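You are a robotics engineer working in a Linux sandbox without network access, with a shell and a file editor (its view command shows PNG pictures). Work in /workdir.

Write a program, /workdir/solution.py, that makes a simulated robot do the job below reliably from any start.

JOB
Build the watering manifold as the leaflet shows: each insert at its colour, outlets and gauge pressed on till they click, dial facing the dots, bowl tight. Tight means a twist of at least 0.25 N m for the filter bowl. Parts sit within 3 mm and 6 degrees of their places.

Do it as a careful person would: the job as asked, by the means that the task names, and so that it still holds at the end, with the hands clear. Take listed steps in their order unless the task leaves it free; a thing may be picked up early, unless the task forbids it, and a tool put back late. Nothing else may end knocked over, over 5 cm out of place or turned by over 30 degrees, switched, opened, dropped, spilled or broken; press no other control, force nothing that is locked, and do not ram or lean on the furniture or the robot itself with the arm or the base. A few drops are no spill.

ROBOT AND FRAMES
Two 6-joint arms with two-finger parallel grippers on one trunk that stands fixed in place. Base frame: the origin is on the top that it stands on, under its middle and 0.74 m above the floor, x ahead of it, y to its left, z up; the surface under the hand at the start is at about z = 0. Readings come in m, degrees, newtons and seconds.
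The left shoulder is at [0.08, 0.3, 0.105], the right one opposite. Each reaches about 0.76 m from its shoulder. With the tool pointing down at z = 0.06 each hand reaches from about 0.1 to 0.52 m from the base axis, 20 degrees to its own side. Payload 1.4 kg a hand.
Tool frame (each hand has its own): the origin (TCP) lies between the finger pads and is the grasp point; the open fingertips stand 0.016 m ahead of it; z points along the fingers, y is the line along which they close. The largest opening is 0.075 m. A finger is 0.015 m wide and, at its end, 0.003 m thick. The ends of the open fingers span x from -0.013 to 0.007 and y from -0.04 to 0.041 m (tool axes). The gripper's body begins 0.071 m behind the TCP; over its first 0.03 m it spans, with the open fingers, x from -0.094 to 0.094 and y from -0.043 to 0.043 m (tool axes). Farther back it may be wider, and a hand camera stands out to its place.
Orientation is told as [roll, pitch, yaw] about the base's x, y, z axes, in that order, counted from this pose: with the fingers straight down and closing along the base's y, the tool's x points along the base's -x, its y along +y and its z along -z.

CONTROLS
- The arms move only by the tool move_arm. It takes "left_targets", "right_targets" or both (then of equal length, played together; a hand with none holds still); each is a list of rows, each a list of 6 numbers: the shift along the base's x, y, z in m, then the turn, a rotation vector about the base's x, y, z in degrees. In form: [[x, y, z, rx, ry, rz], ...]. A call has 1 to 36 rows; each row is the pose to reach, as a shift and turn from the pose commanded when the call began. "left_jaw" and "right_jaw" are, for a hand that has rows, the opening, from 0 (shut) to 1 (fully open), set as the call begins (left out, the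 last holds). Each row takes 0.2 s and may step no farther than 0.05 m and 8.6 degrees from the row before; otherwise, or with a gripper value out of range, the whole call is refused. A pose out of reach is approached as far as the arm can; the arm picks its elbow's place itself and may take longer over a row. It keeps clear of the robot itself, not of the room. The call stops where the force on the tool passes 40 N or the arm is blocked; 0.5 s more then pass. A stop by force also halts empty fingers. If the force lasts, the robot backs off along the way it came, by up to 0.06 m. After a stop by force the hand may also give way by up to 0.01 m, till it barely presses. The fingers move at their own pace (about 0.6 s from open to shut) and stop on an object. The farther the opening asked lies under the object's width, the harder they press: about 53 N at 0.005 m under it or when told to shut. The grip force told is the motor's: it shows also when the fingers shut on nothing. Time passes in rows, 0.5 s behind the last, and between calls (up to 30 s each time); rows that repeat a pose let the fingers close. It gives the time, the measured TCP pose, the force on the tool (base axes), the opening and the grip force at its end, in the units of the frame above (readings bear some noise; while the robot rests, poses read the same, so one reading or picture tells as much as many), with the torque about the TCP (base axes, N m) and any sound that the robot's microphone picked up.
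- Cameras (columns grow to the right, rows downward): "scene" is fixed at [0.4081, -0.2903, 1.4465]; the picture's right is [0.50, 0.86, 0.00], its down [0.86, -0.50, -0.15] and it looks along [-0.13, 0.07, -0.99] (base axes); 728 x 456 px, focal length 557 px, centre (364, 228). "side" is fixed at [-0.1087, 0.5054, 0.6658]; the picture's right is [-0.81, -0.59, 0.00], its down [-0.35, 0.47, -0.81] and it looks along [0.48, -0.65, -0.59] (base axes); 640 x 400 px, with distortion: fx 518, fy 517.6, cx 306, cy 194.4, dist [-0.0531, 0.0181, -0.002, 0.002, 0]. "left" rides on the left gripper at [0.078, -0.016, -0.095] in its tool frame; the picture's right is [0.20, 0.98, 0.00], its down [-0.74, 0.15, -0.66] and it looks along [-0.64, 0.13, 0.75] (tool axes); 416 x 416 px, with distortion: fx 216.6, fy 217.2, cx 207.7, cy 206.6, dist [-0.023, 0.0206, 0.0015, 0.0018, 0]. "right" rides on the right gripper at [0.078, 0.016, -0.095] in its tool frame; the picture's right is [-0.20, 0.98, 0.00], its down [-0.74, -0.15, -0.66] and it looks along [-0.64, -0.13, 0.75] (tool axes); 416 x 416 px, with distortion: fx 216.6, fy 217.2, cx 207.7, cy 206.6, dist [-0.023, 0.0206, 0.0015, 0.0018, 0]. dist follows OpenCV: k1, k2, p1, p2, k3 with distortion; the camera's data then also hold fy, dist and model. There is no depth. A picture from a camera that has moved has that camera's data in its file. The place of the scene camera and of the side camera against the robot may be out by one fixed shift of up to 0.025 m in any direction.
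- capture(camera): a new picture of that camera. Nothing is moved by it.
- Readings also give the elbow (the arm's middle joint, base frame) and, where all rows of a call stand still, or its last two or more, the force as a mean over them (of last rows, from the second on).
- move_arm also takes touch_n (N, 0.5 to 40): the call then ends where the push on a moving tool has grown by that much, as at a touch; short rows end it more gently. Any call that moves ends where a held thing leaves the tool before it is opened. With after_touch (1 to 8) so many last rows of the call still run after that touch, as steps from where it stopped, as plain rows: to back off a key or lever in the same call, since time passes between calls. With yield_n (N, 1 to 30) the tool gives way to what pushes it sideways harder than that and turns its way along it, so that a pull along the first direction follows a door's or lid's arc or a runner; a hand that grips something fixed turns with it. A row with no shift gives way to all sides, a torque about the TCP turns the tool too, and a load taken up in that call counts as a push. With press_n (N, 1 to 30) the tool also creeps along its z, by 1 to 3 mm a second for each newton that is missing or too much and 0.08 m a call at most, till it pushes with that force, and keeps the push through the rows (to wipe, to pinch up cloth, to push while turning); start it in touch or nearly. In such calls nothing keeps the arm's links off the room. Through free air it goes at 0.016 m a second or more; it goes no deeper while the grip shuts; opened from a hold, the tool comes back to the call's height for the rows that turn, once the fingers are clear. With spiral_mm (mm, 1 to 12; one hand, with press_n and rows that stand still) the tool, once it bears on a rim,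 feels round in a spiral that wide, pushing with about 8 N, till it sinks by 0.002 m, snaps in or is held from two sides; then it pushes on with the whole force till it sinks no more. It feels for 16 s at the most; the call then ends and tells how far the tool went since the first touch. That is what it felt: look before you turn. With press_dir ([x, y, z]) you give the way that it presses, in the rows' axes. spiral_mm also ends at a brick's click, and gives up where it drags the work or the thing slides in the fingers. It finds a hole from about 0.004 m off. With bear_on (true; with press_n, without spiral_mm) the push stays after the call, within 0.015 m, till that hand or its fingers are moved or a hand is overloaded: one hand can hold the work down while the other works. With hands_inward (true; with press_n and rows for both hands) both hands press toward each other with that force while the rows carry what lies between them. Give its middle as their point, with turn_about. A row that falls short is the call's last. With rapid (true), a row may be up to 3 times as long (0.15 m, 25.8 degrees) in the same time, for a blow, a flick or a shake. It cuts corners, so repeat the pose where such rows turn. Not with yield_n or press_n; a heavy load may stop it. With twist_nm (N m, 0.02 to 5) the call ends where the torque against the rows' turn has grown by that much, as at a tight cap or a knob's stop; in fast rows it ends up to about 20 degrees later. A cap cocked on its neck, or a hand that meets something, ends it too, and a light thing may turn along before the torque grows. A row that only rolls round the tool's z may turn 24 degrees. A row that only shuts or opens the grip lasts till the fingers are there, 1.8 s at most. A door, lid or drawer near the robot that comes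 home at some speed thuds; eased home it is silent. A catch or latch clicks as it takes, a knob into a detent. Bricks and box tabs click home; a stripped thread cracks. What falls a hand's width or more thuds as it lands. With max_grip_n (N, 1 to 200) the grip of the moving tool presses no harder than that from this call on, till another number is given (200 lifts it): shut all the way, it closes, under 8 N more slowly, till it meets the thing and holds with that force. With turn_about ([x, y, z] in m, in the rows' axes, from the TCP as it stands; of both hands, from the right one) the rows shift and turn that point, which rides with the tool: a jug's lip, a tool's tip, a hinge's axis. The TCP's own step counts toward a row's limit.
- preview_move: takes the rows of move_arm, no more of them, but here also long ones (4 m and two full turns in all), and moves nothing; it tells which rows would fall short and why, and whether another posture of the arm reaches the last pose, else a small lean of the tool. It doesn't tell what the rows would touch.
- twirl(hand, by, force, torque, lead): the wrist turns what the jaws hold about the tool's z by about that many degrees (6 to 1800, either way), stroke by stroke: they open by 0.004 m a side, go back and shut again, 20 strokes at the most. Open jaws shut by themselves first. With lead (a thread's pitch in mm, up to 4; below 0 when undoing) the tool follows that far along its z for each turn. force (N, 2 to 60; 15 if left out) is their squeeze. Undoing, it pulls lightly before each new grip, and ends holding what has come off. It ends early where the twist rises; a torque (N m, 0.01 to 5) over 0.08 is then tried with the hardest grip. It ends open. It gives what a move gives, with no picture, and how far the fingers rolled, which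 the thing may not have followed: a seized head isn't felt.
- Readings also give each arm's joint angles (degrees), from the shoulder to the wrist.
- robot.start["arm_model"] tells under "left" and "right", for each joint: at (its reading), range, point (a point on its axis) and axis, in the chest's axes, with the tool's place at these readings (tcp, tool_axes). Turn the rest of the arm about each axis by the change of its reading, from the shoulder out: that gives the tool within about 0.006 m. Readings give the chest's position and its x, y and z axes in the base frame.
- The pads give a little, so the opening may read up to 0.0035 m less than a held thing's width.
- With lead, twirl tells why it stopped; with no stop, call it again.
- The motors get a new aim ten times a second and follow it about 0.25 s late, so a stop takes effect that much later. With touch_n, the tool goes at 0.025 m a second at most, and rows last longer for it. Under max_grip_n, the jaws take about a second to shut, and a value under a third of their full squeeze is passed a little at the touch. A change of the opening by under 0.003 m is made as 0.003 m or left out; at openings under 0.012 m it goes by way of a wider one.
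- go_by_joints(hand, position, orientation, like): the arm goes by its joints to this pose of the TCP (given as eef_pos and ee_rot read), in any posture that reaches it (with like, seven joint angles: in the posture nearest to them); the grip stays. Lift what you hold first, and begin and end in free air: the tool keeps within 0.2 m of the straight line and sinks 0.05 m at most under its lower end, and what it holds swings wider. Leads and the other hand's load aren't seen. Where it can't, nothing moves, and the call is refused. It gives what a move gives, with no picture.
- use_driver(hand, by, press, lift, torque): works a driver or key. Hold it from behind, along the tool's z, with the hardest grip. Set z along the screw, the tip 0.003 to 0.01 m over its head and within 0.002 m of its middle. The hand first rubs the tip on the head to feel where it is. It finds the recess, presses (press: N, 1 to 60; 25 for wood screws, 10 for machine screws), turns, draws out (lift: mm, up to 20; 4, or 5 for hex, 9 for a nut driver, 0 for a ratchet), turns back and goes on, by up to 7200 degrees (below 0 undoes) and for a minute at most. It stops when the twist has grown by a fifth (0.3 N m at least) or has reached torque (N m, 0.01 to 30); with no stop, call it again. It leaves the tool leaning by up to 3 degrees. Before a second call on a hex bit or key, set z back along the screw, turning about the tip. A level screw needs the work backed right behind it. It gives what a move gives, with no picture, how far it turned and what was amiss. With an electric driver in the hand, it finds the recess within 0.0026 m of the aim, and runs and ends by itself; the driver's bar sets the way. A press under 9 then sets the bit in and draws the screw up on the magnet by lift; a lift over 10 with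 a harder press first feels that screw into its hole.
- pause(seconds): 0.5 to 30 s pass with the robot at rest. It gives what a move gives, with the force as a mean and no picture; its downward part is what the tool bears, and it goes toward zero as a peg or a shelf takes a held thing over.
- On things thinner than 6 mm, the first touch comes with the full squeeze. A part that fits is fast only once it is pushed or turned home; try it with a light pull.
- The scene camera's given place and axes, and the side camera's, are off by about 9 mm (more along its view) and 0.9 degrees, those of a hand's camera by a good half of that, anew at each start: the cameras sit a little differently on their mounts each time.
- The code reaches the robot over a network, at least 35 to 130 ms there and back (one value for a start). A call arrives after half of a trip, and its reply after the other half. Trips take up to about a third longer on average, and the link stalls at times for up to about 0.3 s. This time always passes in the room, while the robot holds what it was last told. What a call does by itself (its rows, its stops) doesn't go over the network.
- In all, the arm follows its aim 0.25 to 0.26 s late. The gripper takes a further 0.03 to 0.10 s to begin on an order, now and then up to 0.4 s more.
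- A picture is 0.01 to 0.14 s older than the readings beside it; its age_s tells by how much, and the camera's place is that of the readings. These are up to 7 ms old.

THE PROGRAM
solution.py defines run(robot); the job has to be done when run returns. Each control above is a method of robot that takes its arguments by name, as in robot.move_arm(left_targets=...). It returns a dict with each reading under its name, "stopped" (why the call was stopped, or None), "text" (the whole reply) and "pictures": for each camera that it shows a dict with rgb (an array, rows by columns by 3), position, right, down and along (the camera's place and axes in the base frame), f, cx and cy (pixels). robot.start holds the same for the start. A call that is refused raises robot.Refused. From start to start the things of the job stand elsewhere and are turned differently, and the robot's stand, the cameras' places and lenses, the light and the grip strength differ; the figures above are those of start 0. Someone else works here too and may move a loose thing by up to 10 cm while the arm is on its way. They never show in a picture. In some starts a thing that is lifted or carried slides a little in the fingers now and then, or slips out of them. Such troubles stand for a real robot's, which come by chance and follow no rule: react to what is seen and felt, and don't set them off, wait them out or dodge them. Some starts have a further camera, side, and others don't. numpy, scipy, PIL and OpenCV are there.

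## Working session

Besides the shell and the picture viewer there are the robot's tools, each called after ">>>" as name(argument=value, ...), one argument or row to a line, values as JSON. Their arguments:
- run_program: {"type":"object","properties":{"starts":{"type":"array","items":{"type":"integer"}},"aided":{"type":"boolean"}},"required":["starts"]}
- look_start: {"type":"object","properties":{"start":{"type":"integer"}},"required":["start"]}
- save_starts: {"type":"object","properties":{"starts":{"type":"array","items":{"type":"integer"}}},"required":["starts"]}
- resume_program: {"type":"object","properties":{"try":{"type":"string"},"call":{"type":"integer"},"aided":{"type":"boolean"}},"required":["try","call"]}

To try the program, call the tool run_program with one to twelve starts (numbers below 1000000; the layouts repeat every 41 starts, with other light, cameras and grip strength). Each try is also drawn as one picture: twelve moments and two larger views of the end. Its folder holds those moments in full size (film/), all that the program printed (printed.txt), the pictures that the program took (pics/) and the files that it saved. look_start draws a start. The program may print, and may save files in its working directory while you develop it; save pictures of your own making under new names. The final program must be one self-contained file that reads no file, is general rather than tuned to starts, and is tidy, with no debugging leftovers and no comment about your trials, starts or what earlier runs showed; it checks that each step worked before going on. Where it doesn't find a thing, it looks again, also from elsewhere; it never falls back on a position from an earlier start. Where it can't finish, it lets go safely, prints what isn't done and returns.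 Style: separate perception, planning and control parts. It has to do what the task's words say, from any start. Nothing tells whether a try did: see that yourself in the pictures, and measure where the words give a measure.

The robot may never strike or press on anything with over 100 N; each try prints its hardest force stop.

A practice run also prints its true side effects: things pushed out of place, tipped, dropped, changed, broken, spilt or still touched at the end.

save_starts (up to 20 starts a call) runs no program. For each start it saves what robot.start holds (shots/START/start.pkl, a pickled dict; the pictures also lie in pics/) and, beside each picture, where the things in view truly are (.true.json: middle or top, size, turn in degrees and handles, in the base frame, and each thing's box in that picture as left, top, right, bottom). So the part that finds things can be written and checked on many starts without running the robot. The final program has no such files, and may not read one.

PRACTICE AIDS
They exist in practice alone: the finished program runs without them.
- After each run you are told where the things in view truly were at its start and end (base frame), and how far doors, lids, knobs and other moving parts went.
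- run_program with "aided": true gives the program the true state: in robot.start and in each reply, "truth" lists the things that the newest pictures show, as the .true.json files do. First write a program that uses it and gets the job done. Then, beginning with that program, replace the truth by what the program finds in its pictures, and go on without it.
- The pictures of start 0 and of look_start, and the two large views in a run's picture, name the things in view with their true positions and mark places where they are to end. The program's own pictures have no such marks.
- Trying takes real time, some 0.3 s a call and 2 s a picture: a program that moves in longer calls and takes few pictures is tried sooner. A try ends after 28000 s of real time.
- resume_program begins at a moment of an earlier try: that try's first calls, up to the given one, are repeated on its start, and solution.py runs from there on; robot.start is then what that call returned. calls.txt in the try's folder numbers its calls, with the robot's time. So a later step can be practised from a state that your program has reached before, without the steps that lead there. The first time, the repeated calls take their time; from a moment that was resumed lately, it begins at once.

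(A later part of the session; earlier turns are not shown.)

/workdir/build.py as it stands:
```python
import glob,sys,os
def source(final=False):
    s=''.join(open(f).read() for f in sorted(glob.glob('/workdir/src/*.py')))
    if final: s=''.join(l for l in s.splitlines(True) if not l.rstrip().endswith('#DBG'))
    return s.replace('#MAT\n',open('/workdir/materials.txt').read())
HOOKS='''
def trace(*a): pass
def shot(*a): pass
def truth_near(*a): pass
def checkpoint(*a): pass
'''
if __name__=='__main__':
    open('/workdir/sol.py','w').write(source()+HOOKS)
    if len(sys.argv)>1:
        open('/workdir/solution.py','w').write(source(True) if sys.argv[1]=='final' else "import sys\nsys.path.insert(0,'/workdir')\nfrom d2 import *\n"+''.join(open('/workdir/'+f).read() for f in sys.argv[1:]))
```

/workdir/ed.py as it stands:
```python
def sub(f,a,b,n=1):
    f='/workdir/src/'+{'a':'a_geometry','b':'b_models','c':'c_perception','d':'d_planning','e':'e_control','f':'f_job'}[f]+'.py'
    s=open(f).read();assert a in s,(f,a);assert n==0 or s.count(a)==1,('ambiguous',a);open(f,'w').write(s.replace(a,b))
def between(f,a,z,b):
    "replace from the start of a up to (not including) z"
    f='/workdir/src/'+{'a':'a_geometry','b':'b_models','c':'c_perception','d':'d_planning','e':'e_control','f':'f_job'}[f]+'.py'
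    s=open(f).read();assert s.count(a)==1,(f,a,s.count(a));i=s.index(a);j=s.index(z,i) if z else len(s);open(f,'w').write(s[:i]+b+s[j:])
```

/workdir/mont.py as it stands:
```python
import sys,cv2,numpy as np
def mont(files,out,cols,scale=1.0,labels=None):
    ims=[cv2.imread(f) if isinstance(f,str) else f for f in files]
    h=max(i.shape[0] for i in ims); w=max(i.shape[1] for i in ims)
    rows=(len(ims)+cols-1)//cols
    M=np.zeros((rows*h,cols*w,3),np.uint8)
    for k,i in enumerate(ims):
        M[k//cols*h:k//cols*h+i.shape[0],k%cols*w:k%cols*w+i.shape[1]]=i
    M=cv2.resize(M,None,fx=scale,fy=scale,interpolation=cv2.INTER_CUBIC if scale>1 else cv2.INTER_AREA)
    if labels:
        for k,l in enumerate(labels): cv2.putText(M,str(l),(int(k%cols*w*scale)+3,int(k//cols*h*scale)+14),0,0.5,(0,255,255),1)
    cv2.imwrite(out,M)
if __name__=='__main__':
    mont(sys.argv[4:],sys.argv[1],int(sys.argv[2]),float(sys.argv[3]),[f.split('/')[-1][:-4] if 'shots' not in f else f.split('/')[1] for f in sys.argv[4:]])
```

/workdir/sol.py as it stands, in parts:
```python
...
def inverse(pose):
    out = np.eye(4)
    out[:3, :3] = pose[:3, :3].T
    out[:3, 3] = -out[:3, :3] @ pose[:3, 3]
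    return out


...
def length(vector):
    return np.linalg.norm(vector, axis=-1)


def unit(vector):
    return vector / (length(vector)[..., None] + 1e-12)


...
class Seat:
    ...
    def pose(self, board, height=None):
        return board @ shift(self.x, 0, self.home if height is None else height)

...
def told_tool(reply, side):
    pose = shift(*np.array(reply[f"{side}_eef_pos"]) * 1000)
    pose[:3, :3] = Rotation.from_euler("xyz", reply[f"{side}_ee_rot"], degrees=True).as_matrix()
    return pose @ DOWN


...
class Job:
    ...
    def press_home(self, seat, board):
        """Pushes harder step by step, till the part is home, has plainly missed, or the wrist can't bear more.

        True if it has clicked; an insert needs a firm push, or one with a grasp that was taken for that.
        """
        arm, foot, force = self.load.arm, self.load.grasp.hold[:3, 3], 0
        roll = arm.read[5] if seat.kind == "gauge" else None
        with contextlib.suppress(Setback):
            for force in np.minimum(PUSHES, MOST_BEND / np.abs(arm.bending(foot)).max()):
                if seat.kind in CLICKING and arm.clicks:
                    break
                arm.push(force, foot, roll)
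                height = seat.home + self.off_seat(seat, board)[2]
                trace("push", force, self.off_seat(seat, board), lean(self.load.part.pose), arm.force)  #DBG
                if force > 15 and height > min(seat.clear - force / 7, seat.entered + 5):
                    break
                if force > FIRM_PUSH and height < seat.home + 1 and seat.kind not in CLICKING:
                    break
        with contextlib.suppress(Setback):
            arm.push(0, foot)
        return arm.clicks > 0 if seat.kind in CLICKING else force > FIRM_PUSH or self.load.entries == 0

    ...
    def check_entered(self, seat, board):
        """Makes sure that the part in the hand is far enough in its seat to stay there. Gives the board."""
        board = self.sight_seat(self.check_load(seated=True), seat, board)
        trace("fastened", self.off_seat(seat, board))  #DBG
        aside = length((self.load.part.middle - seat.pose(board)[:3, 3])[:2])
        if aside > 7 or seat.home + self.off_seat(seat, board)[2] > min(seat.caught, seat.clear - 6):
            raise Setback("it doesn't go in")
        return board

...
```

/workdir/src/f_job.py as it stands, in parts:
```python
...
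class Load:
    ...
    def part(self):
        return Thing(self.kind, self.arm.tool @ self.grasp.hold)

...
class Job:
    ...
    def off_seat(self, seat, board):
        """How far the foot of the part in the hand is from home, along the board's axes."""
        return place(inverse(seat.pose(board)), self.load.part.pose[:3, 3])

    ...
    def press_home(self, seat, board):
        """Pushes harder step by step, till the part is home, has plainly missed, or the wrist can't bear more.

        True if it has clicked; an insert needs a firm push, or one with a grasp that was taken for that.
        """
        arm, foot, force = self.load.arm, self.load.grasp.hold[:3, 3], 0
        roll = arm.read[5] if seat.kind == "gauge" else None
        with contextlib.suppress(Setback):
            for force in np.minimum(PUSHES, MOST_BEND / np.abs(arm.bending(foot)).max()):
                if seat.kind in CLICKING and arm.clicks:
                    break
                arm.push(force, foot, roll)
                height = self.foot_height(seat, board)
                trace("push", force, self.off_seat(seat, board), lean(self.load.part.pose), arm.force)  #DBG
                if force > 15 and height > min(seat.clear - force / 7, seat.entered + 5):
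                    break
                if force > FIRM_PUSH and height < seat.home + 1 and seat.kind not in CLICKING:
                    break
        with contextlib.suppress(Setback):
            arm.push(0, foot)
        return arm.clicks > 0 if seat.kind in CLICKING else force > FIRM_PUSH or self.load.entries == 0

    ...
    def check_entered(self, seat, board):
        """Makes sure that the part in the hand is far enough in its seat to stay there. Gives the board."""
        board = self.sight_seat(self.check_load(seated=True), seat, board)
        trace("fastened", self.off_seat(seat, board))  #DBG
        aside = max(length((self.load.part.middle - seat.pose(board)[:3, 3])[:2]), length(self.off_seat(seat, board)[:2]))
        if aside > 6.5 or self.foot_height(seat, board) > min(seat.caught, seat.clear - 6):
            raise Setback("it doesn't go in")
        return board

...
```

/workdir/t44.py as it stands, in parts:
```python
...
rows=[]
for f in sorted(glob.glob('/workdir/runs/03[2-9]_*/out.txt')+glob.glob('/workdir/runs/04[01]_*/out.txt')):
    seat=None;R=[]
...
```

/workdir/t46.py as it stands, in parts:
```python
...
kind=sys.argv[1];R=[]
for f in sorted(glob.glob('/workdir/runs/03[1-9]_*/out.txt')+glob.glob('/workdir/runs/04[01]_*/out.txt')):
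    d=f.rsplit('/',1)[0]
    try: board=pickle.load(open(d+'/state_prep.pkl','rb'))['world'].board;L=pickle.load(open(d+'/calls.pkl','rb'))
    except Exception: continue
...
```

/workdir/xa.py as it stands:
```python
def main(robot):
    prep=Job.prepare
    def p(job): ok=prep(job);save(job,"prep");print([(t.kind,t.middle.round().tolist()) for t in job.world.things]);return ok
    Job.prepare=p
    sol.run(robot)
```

```bash
cd /workdir && cat > t47.py <<'E'
# where hold-ups happen (first 'feel') and where the part then goes in, along the sight and across
from d2 import *
import re,glob,sys
np.set_printoptions(precision=1,suppress=True,linewidth=200)
R=[]
for f in sorted(glob.glob('/workdir/runs/03[2-9]_*/out.txt')+glob.glob('/workdir/runs/04[01]_*/out.txt')):
    d=f.rsplit('/',1)[0]
    try: board=pickle.load(open(d+'/state_prep.pkl','rb'))['world'].board;L=pickle.load(open(d+'/calls.pkl','rb'))
    except Exception: continue
    seat=None;first=None
    for l in open(f,errors='ignore'):
        l=re.sub(' +',' ',l.strip()).replace('[ ','[');w=l.split(' ')
        if len(w)<2: continue
        if w[1]=='=====': seat=[k for k in('insert','outlet','ring','screen','bowl','gauge') if k in l][0]
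        v=lambda:np.array(l[l.index('[')+1:l.index(']')].split(),float)
        if w[1]=='deliver': ch=l[l.index('(('):];tilt=int(ch[2:].split()[1]);side='right' if ch[2]=='r' else 'left'
        if w[1]=='aligned': first=None
        if w[1]=='feel' and first is None: first=v()
        if w[1]=='lowered':
            n=int(w[0].split('/')[0]);T=told_tool(L[n-1][2],side);e=(inverse(board)@T)[:3,:3]@np.array([-78.,-16 if side=='right' else 16,105]);u=unit(e[:2]);B=np.array([u,[-u[1],u[0]]])
            lim=dict(insert=14,outlet=15,ring=99,screen=9,bowl=22,gauge=8)[seat]
            R.append((seat,tilt,None if first is None else B@first[:2],B@v()[:2],v()[2]<lim))
for kind in('outlet','screen','gauge'):
  for lo,hi in ((-90,-40),(-40,-6),(-6,20),(20,90)):
    S=[r for r in R if r[0]==kind and lo<r[1]<=hi]
    if not S: continue
    def st(A): return '%d mean %s sd %s'%(len(A),np.mean(A,0),np.std(A,0)) if A else '0'
    print(kind,lo,hi,'| direct in',st([r[3] for r in S if r[2] is None]),'| held at',st([r[2] for r in S if r[2] is not None]),'| then in',st([r[3] for r in S if r[2] is not None and r[4]]))
E
./py t47.py
```

```text
outlet -90 -40 | direct in 71 mean [ 0.5 -0. ] sd [0.8 0.7] | held at 8 mean [1.1 0.1] sd [1.3 1.1] | then in 5 mean [ 3.2 -0.5] sd [2.  0.6]
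outlet -40 -6 | direct in 11 mean [-0.2  0. ] sd [1.  0.3] | held at 0 | then in 0
outlet -6 20 | direct in 49 mean [-0.9 -0.1] sd [0.3 0.3] | held at 0 | then in 0
outlet 20 90 | direct in 184 mean [ 0.9 -1.1] sd [1.  0.8] | held at 38 mean [ 0.9 -1.4] sd [0.9 0.6] | then in 38 mean [ 0.7 -1.7] sd [1.1 0.6]
screen -90 -40 | direct in 3 mean [-0.3  0.6] sd [0.8 0.4] | held at 2 mean [-0.6  0.4] sd [0.1 0.4] | then in 2 mean [0.5 0. ] sd [0.4 0.4]
screen -40 -6 | direct in 39 mean [-0.4 -0.1] sd [1.1 0.3] | held at 27 mean [-0.2  0.2] sd [2.7 0.5] | then in 17 mean [0.2 0. ] sd [1.3 0.4]
screen -6 20 | direct in 3 mean [-0.4 -0.1] sd [1.  0.3] | held at 3 mean [-1.7  0.4] sd [0.6 0.7] | then in 2 mean [-2.5  0.1] sd [1.2 0.1]
screen 20 90 | direct in 1 mean [-0.8 -1. ] sd [0. 0.] | held at 4 mean [-1.  -1.3] sd [0.7 0.4] | then in 4 mean [-1.8 -1.4] sd [1.2 1.2]
gauge -90 -40 | direct in 33 mean [ 1.3 -0. ] sd [1.  0.9] | held at 29 mean [ 1.  -0.6] sd [1.8 1.2] | then in 22 mean [2.1 0. ] sd [1.5 0.8]
gauge -40 -6 | direct in 7 mean [-1.1 -0.3] sd [2.4 0.7] | held at 21 mean [-1.   0.3] sd [1.5 0.8] | then in 10 mean [0.5 0.5] sd [3.2 1.2]
gauge -6 20 | direct in 7 mean [-0.2  0.3] sd [0.5 0.5] | held at 1 mean [-1.7 -0.8] sd [0. 0.] | then in 0
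```

```bash
cd /workdir && cat > /tmp/e.py <<'E'
from ed import *
sub('f','min(seat.clear - force / 7, seat.entered + 5)','min(seat.clear - force / 4, seat.entered + 5)')
sub('f','''        aside = max(length((self.load.part.middle - seat.pose(board)[:3, 3])[:2]), length(self.off_seat(seat, board)[:2]))
        if aside > 6.5 or self.foot_height''','''        aside = length((self.load.part.middle - seat.pose(board)[:3, 3])[:2])
        if seat.kind == "gauge":
            aside = max(aside, length(self.off_seat(seat, board)[:2]) + 1)
        if aside > 7 or self.foot_height''')
E
./py /tmp/e.py && python3 build.py x0.py xa.py
grep -a -h "push" runs/04[01]*/out.txt | wc -l; python3 - <<'E'
import re,glob,numpy as np
# would the new rule have cut short a good push?
for f in sorted(glob.glob('/workdir/runs/03[1-9]_*/out.txt')+glob.glob('/workdir/runs/04[01]_*/out.txt')):
    for l in open(f,errors='ignore'):
        l=re.sub(' +',' ',l.strip()).replace('[ ','[');w=l.split(' ')
        if len(w)<2: continue
        if w[1]=='=====': k='insert' if 'insert' in l else 'gauge' if 'gauge' in l else None
        if w[1]=='push' and k:
            F=float(w[2]);z=float(l[l.index('[')+1:l.index(']')].split()[2]);clear,ent,home=dict(insert=(54.47,52,43),gauge=(56.65,47,44))[k]
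            if F>15 and min(clear-F/4,ent+5)<z+home<=min(clear-F/7,ent+5): print(f.split('/')[-2],k,l[:50])
E
```

```text
1225
031_start6 insert 164/223s push 22 [-1.4 -4.6 7.2] 0.566 [0.4 -0.8 2
031_start6 insert 165/224s push 28 [-1.1 -5.5 4.7] 0.959 [1. 0.1 30.
031_start6 insert 166/226s push 34 [-1.4 -5.8 3.9] 1.06 [-0.6 -0.6 3
032_start27 insert 172/246s push 16 [-1.5 -2.9 8.9] 0.979 [0. 0.7 16.
032_start27 insert 173/248s push 22 [-1.8 -3.3 8.1] 1.18 [-0.5 -0.3 2
032_start27 insert 175/250s push 34 [-1.9 -5.5 3.1] 2.07 [-0.9 0. 34.
033_start191 insert 159/233s push 16 [-1.6 -3. 8.9] 0.309 [0. -0.3 17.
033_start191 insert 160/234s push 22 [-2.1 -4.8 7.5] 0.7 [0.6 -0.4 22.
033_start213 insert 172/259s push 16 [-0.9 -3. 8.2] 0.861 [1.1 0. 18.1
033_start213 insert 173/260s push 22 [-0.5 -3.4 7.2] 0.956 [-0.7 0.2 2
034_start282 insert 74/116s push 22 [0. -4.6 7.1] 0.79 [-0.6 0.2 22.7]
034_start282 insert 75/117s push 28 [-0. -6. 4.6] 1.26 [0. -1.1 28. ]
041_start440 insert 265/377s push 16 [-0.7 -2.6 8.8] 0.906 [0.4 0.3 18
041_start440 insert 266/378s push 22 [-0.5 -3.5 7.3] 1.11 [-0.2 1.2 22
```

```bash
cd /workdir && cat > /tmp/e.py <<'E'
from ed import *
sub('f','min(seat.clear - force / 4, seat.entered + 5)','min(seat.clear - force / tightness, seat.entered + 5)')
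sub('f','''        roll = arm.read[5] if seat.kind == "gauge" else None
        with''','''        roll = arm.read[5] if seat.kind == "gauge" else None
        tightness = 4 if self.load.entries == 1 else 7      # N for a mm; with more, the part counts as having missed
        with''')
E
./py /tmp/e.py && python3 build.py x0.py xa.py && python3 lint.py sol.py | head
```

```text
unused local z in finger_points
unused local thick in finger_points
unused local looks in visible_pieces
unused local pixels in match
unused local .0 in genexpr
unused local .0 in genexpr
unused local .0 in genexpr
unused local .0 in genexpr
unused local .0 in genexpr
unused local name in genexpr
```

>>> run_program(
  starts=[444,445,446,447,448,449,450,451,452,453,454,455],
  aided=true,
)

```text
start 444: the program ran to its end; ended at 1258 s after 893 calls; force stops 0; side effects: none; picture: runs/043_start444/film.png
truly, at the start (base frame, m): blue flow insert middle [0.455, -0.375, 0.02], turned -87.0 degrees; yellow flow insert middle [0.441, -0.184, 0.014], turned -95.0 degrees; red flow insert middle [0.523, -0.277, 0.014], turned 60.0 degrees; white flow insert middle [0.521, -0.368, 0.014], turned -66.0 degrees; green flow insert middle [0.45, -0.291, 0.02], turned -87.0 degrees; filter screen middle [0.407, 0.144, 0.035], turned 126.0 degrees; seal ring middle [0.232, -0.029, 0.011], turned -98.0 degrees; barbed outlet middle [0.212, -0.441, 0.015], turned 20.0 degrees; barbed outlet middle [0.291, -0.446, 0.027], turned -91.0 degrees; barbed outlet middle [0.272, -0.53, 0.015], turned -171.0 degrees; barbed outlet middle [0.412, -0.524, 0.015], turned -104.0 degrees; barbed outlet middle [0.504, -0.528, 0.015], turned -143.0 degrees; filter bowl middle [0.492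, 0.083, 0.025], turned -5.0 degrees; pressure gauge middle [0.467, -0.041, 0.01], turned -50.0 degrees; tool case middle [0.47, 0.32, 0.058], turned 179.0 degrees; coiled garden hose middle [0.46, -0.72, 0.032], turned -90.0 degrees
truly, at the end (base frame, m): blue flow insert middle [0.342, -0.175, 0.058], turned -56.0 degrees; yellow flow insert middle [0.342, -0.225, 0.058], turned -75.0 degrees; red flow insert middle [0.342, -0.275, 0.058], turned 52.0 degrees; white flow insert middle [0.342, -0.325, 0.058], turned -61.0 degrees; green flow insert middle [0.342, -0.375, 0.058], turned -113.0 degrees; filter screen middle [0.342, -0.055, 0.077], turned 109.0 degrees; seal ring middle [0.342, -0.054, 0.045], turned -114.0 degrees; barbed outlet middle [0.342, -0.225, 0.069], turned -90.0 degrees; barbed outlet middle [0.342, -0.175, 0.069], turned -33.0 degrees; barbed outlet middle [0.342, -0.275, 0.069], turned -119.0 degrees; barbed outlet middle [0.342, -0.325, 0.069], turned -103.0 degrees; barbed outlet middle [0.342, -0.375, 0.069], turned -129.0 degrees; filter bowl middle [0.342, -0.055, 0.087], turned -126.0 degrees; pressure gauge middle [0.342, -0.12, 0.079], turned -90.0 degrees; tool case middle [0.47, 0.32, 0.058], turned 179.0 degrees; insert strip middle [0.453, -0.333, 0.009], turned -87.0 degrees

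start 445: the program ran to its end; ended at 1330 s after 975 calls; force stops 0; side effects: none; picture: runs/043_start445/film.png
truly, at the start (base frame, m): blue flow insert middle [0.491, -0.431, 0.014], turned 113.0 degrees; yellow flow insert middle [0.395, -0.287, 0.014], turned -7.0 degrees; red flow insert middle [0.44, -0.424, 0.02], turned -90.0 degrees; white flow insert middle [0.501, -0.371, 0.014], turned -76.0 degrees; green flow insert middle [0.528, -0.299, 0.014], turned -94.0 degrees; filter screen middle [0.529, -0.122, 0.035], turned 174.0 degrees; seal ring middle [0.315, 0.053, 0.011], turned -111.0 degrees; barbed outlet middle [0.305, -0.461, 0.015], turned -87.0 degrees; barbed outlet middle [0.3, -0.606, 0.015], turned -119.0 degrees; barbed outlet middle [0.358, -0.513, 0.027], turned -85.0 degrees; barbed outlet middle [0.434, -0.496, 0.015], turned -180.0 degrees; barbed outlet middle [0.564, -0.403, 0.015], turned -133.0 degrees; filter bowl middle [0.484, 0.124, 0.025], turned -87.0 degrees; pressure gauge middle [0.435, 0.015, 0.01], turned 20.0 degrees; tool case middle [0.47, 0.32, 0.058], turned 179.0 degrees; ring rest middle [0.315, 0.053, 0.006], turned -111.0 degrees
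truly, at the end (base frame, m): blue flow insert middle [0.342, -0.175, 0.058], turned 152.0 degrees; yellow flow insert middle [0.342, -0.225, 0.058], turned 1.0 degrees; red flow insert middle [0.342, -0.275, 0.058], turned -65.0 degrees; white flow insert middle [0.342, -0.325, 0.058], turned -68.0 degrees; green flow insert middle [0.342, -0.375, 0.058], turned -74.0 degrees; filter screen middle [0.342, -0.055, 0.077], turned -155.0 degrees; seal ring middle [0.342, -0.055, 0.045], turned -151.0 degrees; barbed outlet middle [0.342, -0.325, 0.069], turned -90.0 degrees; barbed outlet middle [0.342, -0.225, 0.069], turned -119.0 degrees; barbed outlet middle [0.342, -0.175, 0.069], turned -14.0 degrees; barbed outlet middle [0.342, -0.275, 0.069], turned -109.0 degrees; barbed outlet middle [0.342, -0.375, 0.069], turned -120.0 degrees; filter bowl middle [0.342, -0.055, 0.087], turned 155.0 degrees; pressure gauge middle [0.342, -0.12, 0.079], turned -90.0 degrees; tool case middle [0.47, 0.32, 0.058], turned 179.0 degrees; insert strip middle [0.44, -0.34, 0.009], turned -90.0 degrees

start 446: the program ran to its end; ended at 1507 s after 1044 calls; force stops 0; side effects: none; picture: runs/043_start446/film.png
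truly, at the start (base frame, m): blue flow insert middle [0.484, -0.472, 0.014], turned 27.0 degrees; yellow flow insert middle [0.454, -0.311, 0.014], turned 123.0 degrees; red flow insert middle [0.541, -0.544, 0.014], turned -4.0 degrees; white flow insert middle [0.396, -0.468, 0.014], turned -166.0 degrees; green flow insert middle [0.511, -0.311, 0.014], turned 103.0 degrees; filter screen middle [0.522, -0.263, 0.035], turned 66.0 degrees; seal ring middle [0.24, -0.074, 0.011], turned -89.0 degrees; barbed outlet middle [0.206, -0.619, 0.015], turned -148.0 degrees; barbed outlet middle [0.284, -0.613, 0.015], turned -18.0 degrees; barbed outlet middle [0.348, -0.561, 0.015], turned -86.0 degrees; barbed outlet middle [0.427, -0.649, 0.015], turned 123.0 degrees; barbed outlet middle [0.514, -0.601, 0.015], turned 142.0 degrees; filter bowl middle [0.422, -0.065, 0.025], turned -114.0 degrees; pressure gauge middle [0.5, -0.208, 0.01], turned 63.0 degrees; tool case middle [0.47, 0.22, 0.058], turned 179.0 degrees; insert strip middle [0.428, -0.472, 0.009], turned -90.0 degrees
truly, at the end (base frame, m): blue flow insert middle [0.342, -0.275, 0.058], turned 51.0 degrees; yellow flow insert middle [0.342, -0.325, 0.058], turned 131.0 degrees; red flow insert middle [0.342, -0.375, 0.058], turned 16.0 degrees; white flow insert middle [0.342, -0.426, 0.059], turned 80.0 degrees; green flow insert middle [0.342, -0.475, 0.058], turned 178.0 degrees; filter screen middle [0.342, -0.155, 0.077], turned 97.0 degrees; seal ring middle [0.342, -0.155, 0.045], turned -122.0 degrees; barbed outlet middle [0.342, -0.325, 0.069], turned -115.0 degrees; barbed outlet middle [0.342, -0.275, 0.069], turned 135.0 degrees; barbed outlet middle [0.342, -0.375, 0.069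], turned -140.0 degrees; barbed outlet middle [0.342, -0.425, 0.069], turned -160.0 degrees; barbed outlet middle [0.342, -0.475, 0.069], turned -146.0 degrees; filter bowl middle [0.342, -0.155, 0.087], turned 174.0 degrees; pressure gauge middle [0.342, -0.22, 0.079], turned -91.0 degrees; tool case middle [0.47, 0.22, 0.058], turned 179.0 degrees; insert strip middle [0.428, -0.472, 0.009], turned -90.0 degrees

start 447: the program ran to its end; ended at 1299 s after 912 calls; force stops 0; side effects: none; picture: runs/043_start447/film.png
truly, at the start (base frame, m): blue flow insert middle [0.546, -0.277, 0.014], turned 75.0 degrees; yellow flow insert middle [0.504, -0.236, 0.014], turned 108.0 degrees; red flow insert middle [0.522, -0.407, 0.014], turned -115.0 degrees; white flow insert middle [0.537, -0.314, 0.014], turned -116.0 degrees; green flow insert middle [0.55, -0.218, 0.014], turned -22.0 degrees; filter screen middle [0.267, -0.015, 0.035], turned 37.0 degrees; seal ring middle [0.285, 0.107, 0.011], turned -75.0 degrees; barbed outlet middle [0.254, -0.468, 0.027], turned -67.0 degrees; barbed outlet middle [0.32, -0.565, 0.015], turned -52.0 degrees; barbed outlet middle [0.357, -0.472, 0.015], turned -164.0 degrees; barbed outlet middle [0.494, -0.581, 0.015], turned 2.0 degrees; barbed outlet middle [0.494, -0.51, 0.015], turned 159.0 degrees; filter bowl middle [0.538, 0.083, 0.025], turned -178.0 degrees; pressure gauge middle [0.509, -0.047, 0.01], turned 120.0 degrees; tool case middle [0.47, 0.32, 0.058], turned 179.0 degrees; insert strip middle [0.44, -0.34, 0.009], turned -90.0 degrees
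truly, at the end (base frame, m): blue flow insert middle [0.342, -0.175, 0.058], turned 107.0 degrees; yellow flow insert middle [0.342, -0.225, 0.058], turned 119.0 degrees; red flow insert middle [0.342, -0.275, 0.058], turned 46.0 degrees; white flow insert middle [0.342, -0.325, 0.058], turned -106.0 degrees; green flow insert middle [0.342, -0.375, 0.058], turned -43.0 degrees; seal ring middle [0.343, -0.055, 0.045], turned -27.0 degrees; barbed outlet middle [0.342, -0.175, 0.069], turned 15.0 degrees; barbed outlet middle [0.342, -0.225, 0.069], turned -90.0 degrees; barbed outlet middle [0.342, -0.325, 0.069], turned -102.0 degrees; barbed outlet middle [0.342, -0.375, 0.069], turned -132.0 degrees; barbed outlet middle [0.342, -0.275, 0.069], turned -130.0 degrees; filter bowl middle [0.342, -0.055, 0.087], turned -67.0 degrees; pressure gauge middle [0.342, -0.12, 0.079], turned -91.0 degrees; tool case middle [0.47, 0.32, 0.058], turned 179.0 degrees; ring rest middle [0.285, 0.106, 0.006], turned -75.0 degrees; insert strip middle [0.44, -0.34, 0.009], turned -90.0 degrees

start 448: the program ran to its end; ended at 1211 s after 888 calls; force stops 0; side effects: none; picture: runs/043_start448/film.png
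truly, at the start (base frame, m): blue flow insert middle [0.374, -0.395, 0.02], turned -89.0 degrees; yellow flow insert middle [0.423, -0.268, 0.014], turned -178.0 degrees; red flow insert middle [0.375, -0.437, 0.02], turned -89.0 degrees; white flow insert middle [0.441, -0.46, 0.014], turned -93.0 degrees; green flow insert middle [0.435, -0.421, 0.014], turned -127.0 degrees; filter screen middle [0.176, -0.28, 0.035], turned -138.0 degrees; seal ring middle [0.286, 0.079, 0.011], turned -69.0 degrees; barbed outlet middle [0.152, -0.508, 0.015], turned 134.0 degrees; barbed outlet middle [0.242, -0.528, 0.015], turned 64.0 degrees; barbed outlet middle [0.325, -0.524, 0.015], turned 132.0 degrees; barbed outlet middle [0.481, -0.638, 0.015], turned 160.0 degrees; barbed outlet middle [0.411, -0.549, 0.015], turned -68.0 degrees; filter bowl middle [0.46, 0.097, 0.025], turned -66.0 degrees; pressure gauge middle [0.418, -0.07, 0.01], turned -15.0 degrees; tool case middle [0.42, 0.27, 0.058], turned 179.0 degrees; insert strip middle [0.373, -0.353, 0.009], turned -89.0 degrees
truly, at the end (base frame, m): blue flow insert middle [0.292, -0.225, 0.058], turned -69.0 degrees; yellow flow insert middle [0.292, -0.275, 0.058], turned 177.0 degrees; red flow insert middle [0.292, -0.325, 0.058], turned -60.0 degrees; white flow insert middle [0.292, -0.375, 0.058], turned -88.0 degrees; green flow insert middle [0.292, -0.425, 0.058], turned -134.0 degrees; filter screen middle [0.292, -0.105, 0.077], turned 43.0 degrees; seal ring middle [0.292, -0.105, 0.045], turned -52.0 degrees; barbed outlet middle [0.292, -0.325, 0.069], turned -121.0 degrees; barbed outlet middle [0.292, -0.275, 0.069], turned -120.0 degrees; barbed outlet middle [0.292, -0.375, 0.069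], turned -159.0 degrees; barbed outlet middle [0.292, -0.425, 0.069], turned -129.0 degrees; barbed outlet middle [0.292, -0.225, 0.069], turned 150.0 degrees; filter bowl middle [0.292, -0.105, 0.087], turned -60.0 degrees; pressure gauge middle [0.292, -0.17, 0.079], turned -89.0 degrees; tool case middle [0.42, 0.27, 0.058], turned 179.0 degrees; insert strip middle [0.373, -0.353, 0.009], turned -89.0 degrees

start 449: the program ran to its end; ended at 1329 s after 932 calls; force stops 0; side effects: none; picture: runs/043_start449/film.png
truly, at the start (base frame, m): blue flow insert middle [0.56, -0.358, 0.014], turned -38.0 degrees; yellow flow insert middle [0.49, -0.273, 0.014], turned -61.0 degrees; red flow insert middle [0.521, -0.373, 0.014], turned 30.0 degrees; white flow insert middle [0.425, -0.322, 0.02], turned -89.0 degrees; green flow insert middle [0.424, -0.28, 0.02], turned -89.0 degrees; filter screen middle [0.341, 0.143, 0.035], turned -49.0 degrees; seal ring middle [0.201, -0.011, 0.011], turned -97.0 degrees; barbed outlet middle [0.327, -0.457, 0.015], turned -171.0 degrees; barbed outlet middle [0.294, -0.58, 0.015], turned -117.0 degrees; barbed outlet middle [0.401, -0.48, 0.015], turned -149.0 degrees; barbed outlet middle [0.465, -0.559, 0.015], turned 161.0 degrees; barbed outlet middle [0.495, -0.481, 0.015], turned -100.0 degrees; filter bowl middle [0.448, -0.015, 0.025], turned -87.0 degrees; pressure gauge middle [0.54, -0.186, 0.01], turned -134.0 degrees; tool case middle [0.47, 0.32, 0.058], turned 179.0 degrees; coiled garden hose middle [0.46, -0.72, 0.032], turned -90.0 degrees
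truly, at the end (base frame, m): blue flow insert middle [0.342, -0.175, 0.058], turned -14.0 degrees; yellow flow insert middle [0.342, -0.225, 0.058], turned -41.0 degrees; red flow insert middle [0.342, -0.275, 0.058], turned 48.0 degrees; white flow insert middle [0.342, -0.325, 0.058], turned -84.0 degrees; green flow insert middle [0.342, -0.375, 0.058], turned -107.0 degrees; filter screen middle [0.342, -0.055, 0.077], turned -66.0 degrees; seal ring middle [0.342, -0.055, 0.045], turned -123.0 degrees; barbed outlet middle [0.342, -0.375, 0.069], turned -132.0 degrees; barbed outlet middle [0.342, -0.225, 0.069], turned -80.0 degrees; barbed outlet middle [0.342, -0.325, 0.069], turned -100.0 degrees; barbed outlet middle [0.342, -0.275, 0.069], turned -129.0 degrees; barbed outlet middle [0.342, -0.175, 0.069], turned 151.0 degrees; filter bowl middle [0.342, -0.055, 0.087], turned -60.0 degrees; pressure gauge middle [0.342, -0.12, 0.079], turned -91.0 degrees; tool case middle [0.47, 0.32, 0.058], turned 179.0 degrees; insert strip middle [0.424, -0.322, 0.009], turned -89.0 degrees

start 450: the program ran to its end; ended at 1241 s after 880 calls; force stops 0; side effects: none; picture: runs/043_start450/film.png
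truly, at the start (base frame, m): blue flow insert middle [0.484, -0.411, 0.014], turned 73.0 degrees; yellow flow insert middle [0.514, -0.187, 0.014], turned -73.0 degrees; red flow insert middle [0.518, -0.448, 0.014], turned 169.0 degrees; white flow insert middle [0.429, -0.366, 0.02], turned -93.0 degrees; green flow insert middle [0.561, -0.269, 0.014], turned 72.0 degrees; filter screen middle [0.436, 0.072, 0.035], turned 78.0 degrees; seal ring middle [0.219, 0.1, 0.011], turned -117.0 degrees; barbed outlet middle [0.302, -0.442, 0.015], turned -172.0 degrees; barbed outlet middle [0.338, -0.565, 0.027], turned -75.0 degrees; barbed outlet middle [0.247, -0.506, 0.027], turned -101.0 degrees; barbed outlet middle [0.412, -0.574, 0.015], turned 124.0 degrees; barbed outlet middle [0.5, -0.534, 0.015], turned 33.0 degrees; filter bowl middle [0.453, -0.026, 0.025], turned -51.0 degrees; pressure gauge middle [0.525, -0.122, 0.01], turned -176.0 degrees; tool case middle [0.47, 0.32, 0.058], turned 179.0 degrees; insert strip middle [0.429, -0.366, 0.009], turned -93.0 degrees
truly, at the end (base frame, m): blue flow insert middle [0.342, -0.175, 0.058], turned 121.0 degrees; yellow flow insert middle [0.342, -0.225, 0.058], turned -73.0 degrees; red flow insert middle [0.342, -0.275, 0.058], turned -176.0 degrees; white flow insert middle [0.342, -0.325, 0.058], turned -84.0 degrees; green flow insert middle [0.342, -0.375, 0.058], turned 55.0 degrees; filter screen middle [0.342, -0.055, 0.077], turned 81.0 degrees; seal ring middle [0.342, -0.055, 0.045], turned -180.0 degrees; barbed outlet middle [0.342, -0.375, 0.069], turned -137.0 degrees; barbed outlet middle [0.342, -0.225, 0.069], turned -109.0 degrees; barbed outlet middle [0.342, -0.175, 0.069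], turned -28.0 degrees; barbed outlet middle [0.342, -0.325, 0.069], turned -129.0 degrees; barbed outlet middle [0.342, -0.275, 0.069], turned -90.0 degrees; filter bowl middle [0.342, -0.055, 0.087], turned 121.0 degrees; pressure gauge middle [0.342, -0.12, 0.079], turned -91.0 degrees; tool case middle [0.47, 0.32, 0.058], turned 179.0 degrees; ring rest middle [0.219, 0.1, 0.006], turned -117.0 degrees

start 451: the program ran to its end; ended at 1328 s after 952 calls; force stops 0; side effects: none; picture: runs/043_start451/film.png
truly, at the start (base frame, m): blue flow insert middle [0.432, -0.365, 0.02], turned -90.0 degrees; yellow flow insert middle [0.518, -0.254, 0.014], turned 13.0 degrees; red flow insert middle [0.453, -0.489, 0.014], turned 77.0 degrees; white flow insert middle [0.432, -0.323, 0.02], turned -90.0 degrees; green flow insert middle [0.403, -0.165, 0.014], turned 73.0 degrees; filter screen middle [0.502, -0.349, 0.035], turned 130.0 degrees; seal ring middle [0.202, 0.08, 0.011], turned -89.0 degrees; barbed outlet middle [0.233, -0.508, 0.015], turned -166.0 degrees; barbed outlet middle [0.224, -0.609, 0.015], turned 95.0 degrees; barbed outlet middle [0.359, -0.513, 0.027], turned -76.0 degrees; barbed outlet middle [0.307, -0.606, 0.015], turned -39.0 degrees; barbed outlet middle [0.566, -0.497, 0.015], turned 163.0 degrees; filter bowl middle [0.499, -0.01, 0.025], turned -72.0 degrees; pressure gauge middle [0.577, -0.207, 0.017], turned 86.0 degrees; tool case middle [0.47, 0.32, 0.058], turned 179.0 degrees; insert strip middle [0.432, -0.323, 0.009], turned -90.0 degrees
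truly, at the end (base frame, m): yellow flow insert middle [0.342, -0.225, 0.058], turned 20.0 degrees; white flow insert middle [0.342, -0.325, 0.058], turned -133.0 degrees; green flow insert middle [0.342, -0.375, 0.058], turned -106.0 degrees; filter screen middle [0.342, -0.055, 0.077], turned -179.0 degrees; seal ring middle [0.341, -0.055, 0.045], turned -103.0 degrees; barbed outlet middle [0.342, -0.225, 0.069], turned -118.0 degrees; barbed outlet middle [0.342, -0.325, 0.069], turned -110.0 degrees; barbed outlet middle [0.342, -0.175, 0.069], turned -12.0 degrees; barbed outlet middle [0.342, -0.275, 0.069], turned -91.0 degrees; barbed outlet middle [0.342, -0.375, 0.069], turned -130.0 degrees; filter bowl middle [0.342, -0.055, 0.087], turned -96.0 degrees; pressure gauge middle [0.342, -0.12, 0.079], turned -91.0 degrees; tool case middle [0.47, 0.32, 0.058], turned 179.0 degrees; ring rest middle [0.202, 0.08, 0.006], turned -89.0 degrees; insert strip middle [0.432, -0.323, 0.009], turned -90.0 degrees

start 452: the program ran to its end; ended at 1269 s after 911 calls; force stops 0; side effects: none; picture: runs/043_start452/film.png
truly, at the start (base frame, m): blue flow insert middle [0.513, -0.472, 0.014], turned 49.0 degrees; yellow flow insert middle [0.496, -0.32, 0.014], turned -135.0 degrees; red flow insert middle [0.397, -0.519, 0.014], turned -115.0 degrees; white flow insert middle [0.492, -0.372, 0.014], turned 48.0 degrees; green flow insert middle [0.539, -0.399, 0.014], turned 149.0 degrees; filter screen middle [0.44, 0.058, 0.035], turned 151.0 degrees; seal ring middle [0.241, -0.057, 0.011], turned -85.0 degrees; barbed outlet middle [0.318, -0.57, 0.015], turned -53.0 degrees; barbed outlet middle [0.304, -0.639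, 0.015], turned 57.0 degrees; barbed outlet middle [0.368, -0.584, 0.027], turned -93.0 degrees; barbed outlet middle [0.483, -0.651, 0.015], turned -102.0 degrees; barbed outlet middle [0.508, -0.546, 0.027], turned -123.0 degrees; filter bowl middle [0.474, 0.002, 0.025], turned 81.0 degrees; pressure gauge middle [0.491, -0.108, 0.01], turned 5.0 degrees; tool case middle [0.47, 0.22, 0.058], turned 179.0 degrees; insert strip middle [0.44, -0.44, 0.009], turned -90.0 degrees
truly, at the end (base frame, m): blue flow insert middle [0.342, -0.275, 0.058], turned 74.0 degrees; yellow flow insert middle [0.342, -0.325, 0.058], turned -123.0 degrees; red flow insert middle [0.342, -0.375, 0.058], turned -135.0 degrees; white flow insert middle [0.342, -0.425, 0.058], turned 40.0 degrees; green flow insert middle [0.342, -0.475, 0.058], turned 139.0 degrees; filter screen middle [0.342, -0.155, 0.077], turned 140.0 degrees; seal ring middle [0.342, -0.155, 0.045], turned -115.0 degrees; barbed outlet middle [0.342, -0.425, 0.069], turned 120.0 degrees; barbed outlet middle [0.342, -0.475, 0.069], turned -165.0 degrees; barbed outlet middle [0.342, -0.275, 0.069], turned -48.0 degrees; barbed outlet middle [0.342, -0.375, 0.069], turned -150.0 degrees; barbed outlet middle [0.342, -0.325, 0.069], turned -72.0 degrees; filter bowl middle [0.342, -0.155, 0.087], turned 126.0 degrees; pressure gauge middle [0.342, -0.22, 0.079], turned -90.0 degrees; tool case middle [0.47, 0.22, 0.058], turned 179.0 degrees; insert strip middle [0.44, -0.44, 0.009], turned -90.0 degrees

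start 453: the program ran to its end; ended at 1232 s after 865 calls; force stops 0; side effects: none; picture: runs/043_start453/film.png
truly, at the start (base frame, m): blue flow insert middle [0.532, -0.516, 0.014], turned 53.0 degrees; yellow flow insert middle [0.503, -0.275, 0.014], turned 163.0 degrees; red flow insert middle [0.431, -0.588, 0.014], turned 25.0 degrees; white flow insert middle [0.393, -0.546, 0.014], turned 28.0 degrees; green flow insert middle [0.508, -0.435, 0.014], turned -160.0 degrees; filter screen middle [0.2, -0.161, 0.035], turned 29.0 degrees; seal ring middle [0.462, -0.001, 0.011], turned -99.0 degrees; barbed outlet middle [0.248, -0.516, 0.027], turned -75.0 degrees; barbed outlet middle [0.241, -0.62, 0.015], turned -56.0 degrees; barbed outlet middle [0.347, -0.539, 0.016], turned -84.0 degrees; barbed outlet middle [0.407, -0.648, 0.015], turned 45.0 degrees; barbed outlet middle [0.54, -0.576, 0.015], turned -98.0 degrees; filter bowl middle [0.435, -0.091, 0.025], turned 150.0 degrees; pressure gauge middle [0.406, -0.264, 0.01], turned 21.0 degrees; tool case middle [0.47, 0.22, 0.058], turned 179.0 degrees; insert strip middle [0.44, -0.44, 0.009], turned -90.0 degrees
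truly, at the end (base frame, m): blue flow insert middle [0.342, -0.275, 0.058], turned 75.0 degrees; yellow flow insert middle [0.342, -0.325, 0.058], turned 168.0 degrees; red flow insert middle [0.342, -0.375, 0.058], turned 46.0 degrees; white flow insert middle [0.341, -0.425, 0.058], turned -36.0 degrees; green flow insert middle [0.342, -0.475, 0.058], turned -166.0 degrees; filter screen middle [0.342, -0.155, 0.077], turned 49.0 degrees; seal ring middle [0.342, -0.155, 0.045], turned 140.0 degrees; barbed outlet middle [0.342, -0.275, 0.069], turned -20.0 degrees; barbed outlet middle [0.342, -0.375, 0.069], turned -150.0 degrees; barbed outlet middle [0.342, -0.475, 0.069], turned -115.0 degrees; barbed outlet middle [0.342, -0.325, 0.069], turned -134.0 degrees; barbed outlet middle [0.342, -0.425, 0.069], turned -134.0 degrees; filter bowl middle [0.342, -0.155, 0.087], turned -76.0 degrees; pressure gauge middle [0.342, -0.22, 0.079], turned -89.0 degrees; tool case middle [0.47, 0.22, 0.058], turned 179.0 degrees; insert strip middle [0.44, -0.44, 0.009], turned -90.0 degrees

start 454: the program ran to its end; ended at 1559 s after 1072 calls; force stops 0; side effects: none; picture: runs/043_start454/film.png
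truly, at the start (base frame, m): blue flow insert middle [0.502, -0.416, 0.014], turned 60.0 degrees; yellow flow insert middle [0.503, -0.263, 0.008], turned 90.0 degrees; red flow insert middle [0.44, -0.424, 0.02], turned -90.0 degrees; white flow insert middle [0.44, -0.34, 0.02], turned -90.0 degrees; green flow insert middle [0.273, -0.189, 0.014], turned 32.0 degrees; filter screen middle [0.414, 0.201, 0.035], turned -65.0 degrees; seal ring middle [0.328, 0.134, 0.011], turned -97.0 degrees; barbed outlet middle [0.193, -0.357, 0.027], turned -62.0 degrees; barbed outlet middle [0.334, -0.519, 0.027], turned -97.0 degrees; barbed outlet middle [0.383, -0.45, 0.015], turned -90.0 degrees; barbed outlet middle [0.566, -0.529, 0.015], turned 100.0 degrees; barbed outlet middle [0.451, -0.542, 0.015], turned -76.0 degrees; filter bowl middle [0.475, 0.053, 0.025], turned -96.0 degrees; pressure gauge middle [0.441, -0.042, 0.01], turned 16.0 degrees; tool case middle [0.47, 0.32, 0.058], turned 179.0 degrees; ring rest middle [0.328, 0.134, 0.006], turned -97.0 degrees
truly, at the end (base frame, m): blue flow insert middle [0.342, -0.175, 0.058], turned 101.0 degrees; yellow flow insert middle [0.342, -0.225, 0.058], turned -17.0 degrees; red flow insert middle [0.342, -0.275, 0.058], turned -69.0 degrees; white flow insert middle [0.342, -0.325, 0.058], turned -88.0 degrees; green flow insert middle [0.343, -0.375, 0.058], turned -72.0 degrees; filter screen middle [0.342, -0.055, 0.077], turned -85.0 degrees; seal ring middle [0.342, -0.054, 0.045], turned 139.0 degrees; barbed outlet middle [0.342, -0.225, 0.069], turned -70.0 degrees; barbed outlet middle [0.342, -0.175, 0.069], turned -20.0 degrees; barbed outlet middle [0.342, -0.275, 0.069], turned -101.0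 degrees; barbed outlet middle [0.342, -0.325, 0.069], turned -129.0 degrees; barbed outlet middle [0.342, -0.375, 0.069], turned -81.0 degrees; filter bowl middle [0.342, -0.055, 0.087], turned -64.0 degrees; pressure gauge middle [0.342, -0.12, 0.079], turned -90.0 degrees; tool case middle [0.47, 0.32, 0.058], turned 179.0 degrees; ring rest middle [0.329, 0.134, 0.006], turned -97.0 degrees

start 455: the program ran to its end; ended at 1332 s after 945 calls; force stops 0; side effects: none; picture: runs/043_start455/film.png
truly, at the start (base frame, m): blue flow insert middle [0.573, -0.303, 0.014], turned -55.0 degrees; yellow flow insert middle [0.56, -0.236, 0.014], turned 2.0 degrees; red flow insert middle [0.509, -0.416, 0.014], turned -171.0 degrees; white flow insert middle [0.41, -0.275, 0.014], turned 55.0 degrees; green flow insert middle [0.533, -0.313, 0.014], turned -36.0 degrees; filter screen middle [0.183, 0.0, 0.035], turned -53.0 degrees; seal ring middle [0.449, 0.118, 0.011], turned -86.0 degrees; barbed outlet middle [0.235, -0.485, 0.015], turned 2.0 degrees; barbed outlet middle [0.291, -0.551, 0.015], turned -54.0 degrees; barbed outlet middle [0.366, -0.442, 0.015], turned -132.0 degrees; barbed outlet middle [0.435, -0.559, 0.015], turned -18.0 degrees; barbed outlet middle [0.504, -0.491, 0.015], turned 19.0 degrees; filter bowl middle [0.555, 0.135, 0.025], turned -35.0 degrees; pressure gauge middle [0.472, -0.009, 0.01], turned -104.0 degrees; tool case middle [0.47, 0.32, 0.058], turned 179.0 degrees; ring rest middle [0.449, 0.118, 0.006], turned -86.0 degrees
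truly, at the end (base frame, m): blue flow insert middle [0.342, -0.175, 0.058], turned -25.0 degrees; yellow flow insert middle [0.342, -0.225, 0.058], turned 3.0 degrees; red flow insert middle [0.342, -0.275, 0.058], turned -164.0 degrees; white flow insert middle [0.342, -0.325, 0.058], turned 61.0 degrees; green flow insert middle [0.342, -0.375, 0.058], turned -54.0 degrees; filter screen middle [0.342, -0.055, 0.077], turned -81.0 degrees; seal ring middle [0.343, -0.054, 0.045], turned -160.0 degrees; barbed outlet middle [0.342, -0.275, 0.069], turned -105.0 degrees; barbed outlet middle [0.342, -0.325, 0.069], turned 15.0 degrees; barbed outlet middle [0.342, -0.375, 0.069], turned -148.0 degrees; barbed outlet middle [0.342, -0.225, 0.069], turned -90.0 degrees; barbed outlet middle [0.342, -0.175, 0.069], turned 150.0 degrees; filter bowl middle [0.342, -0.055, 0.087], turned -56.0 degrees; pressure gauge middle [0.342, -0.12, 0.079], turned -91.0 degrees; tool case middle [0.47, 0.32, 0.058], turned 179.0 degrees; insert strip middle [0.44, -0.34, 0.009], turned -90.0 degrees
```

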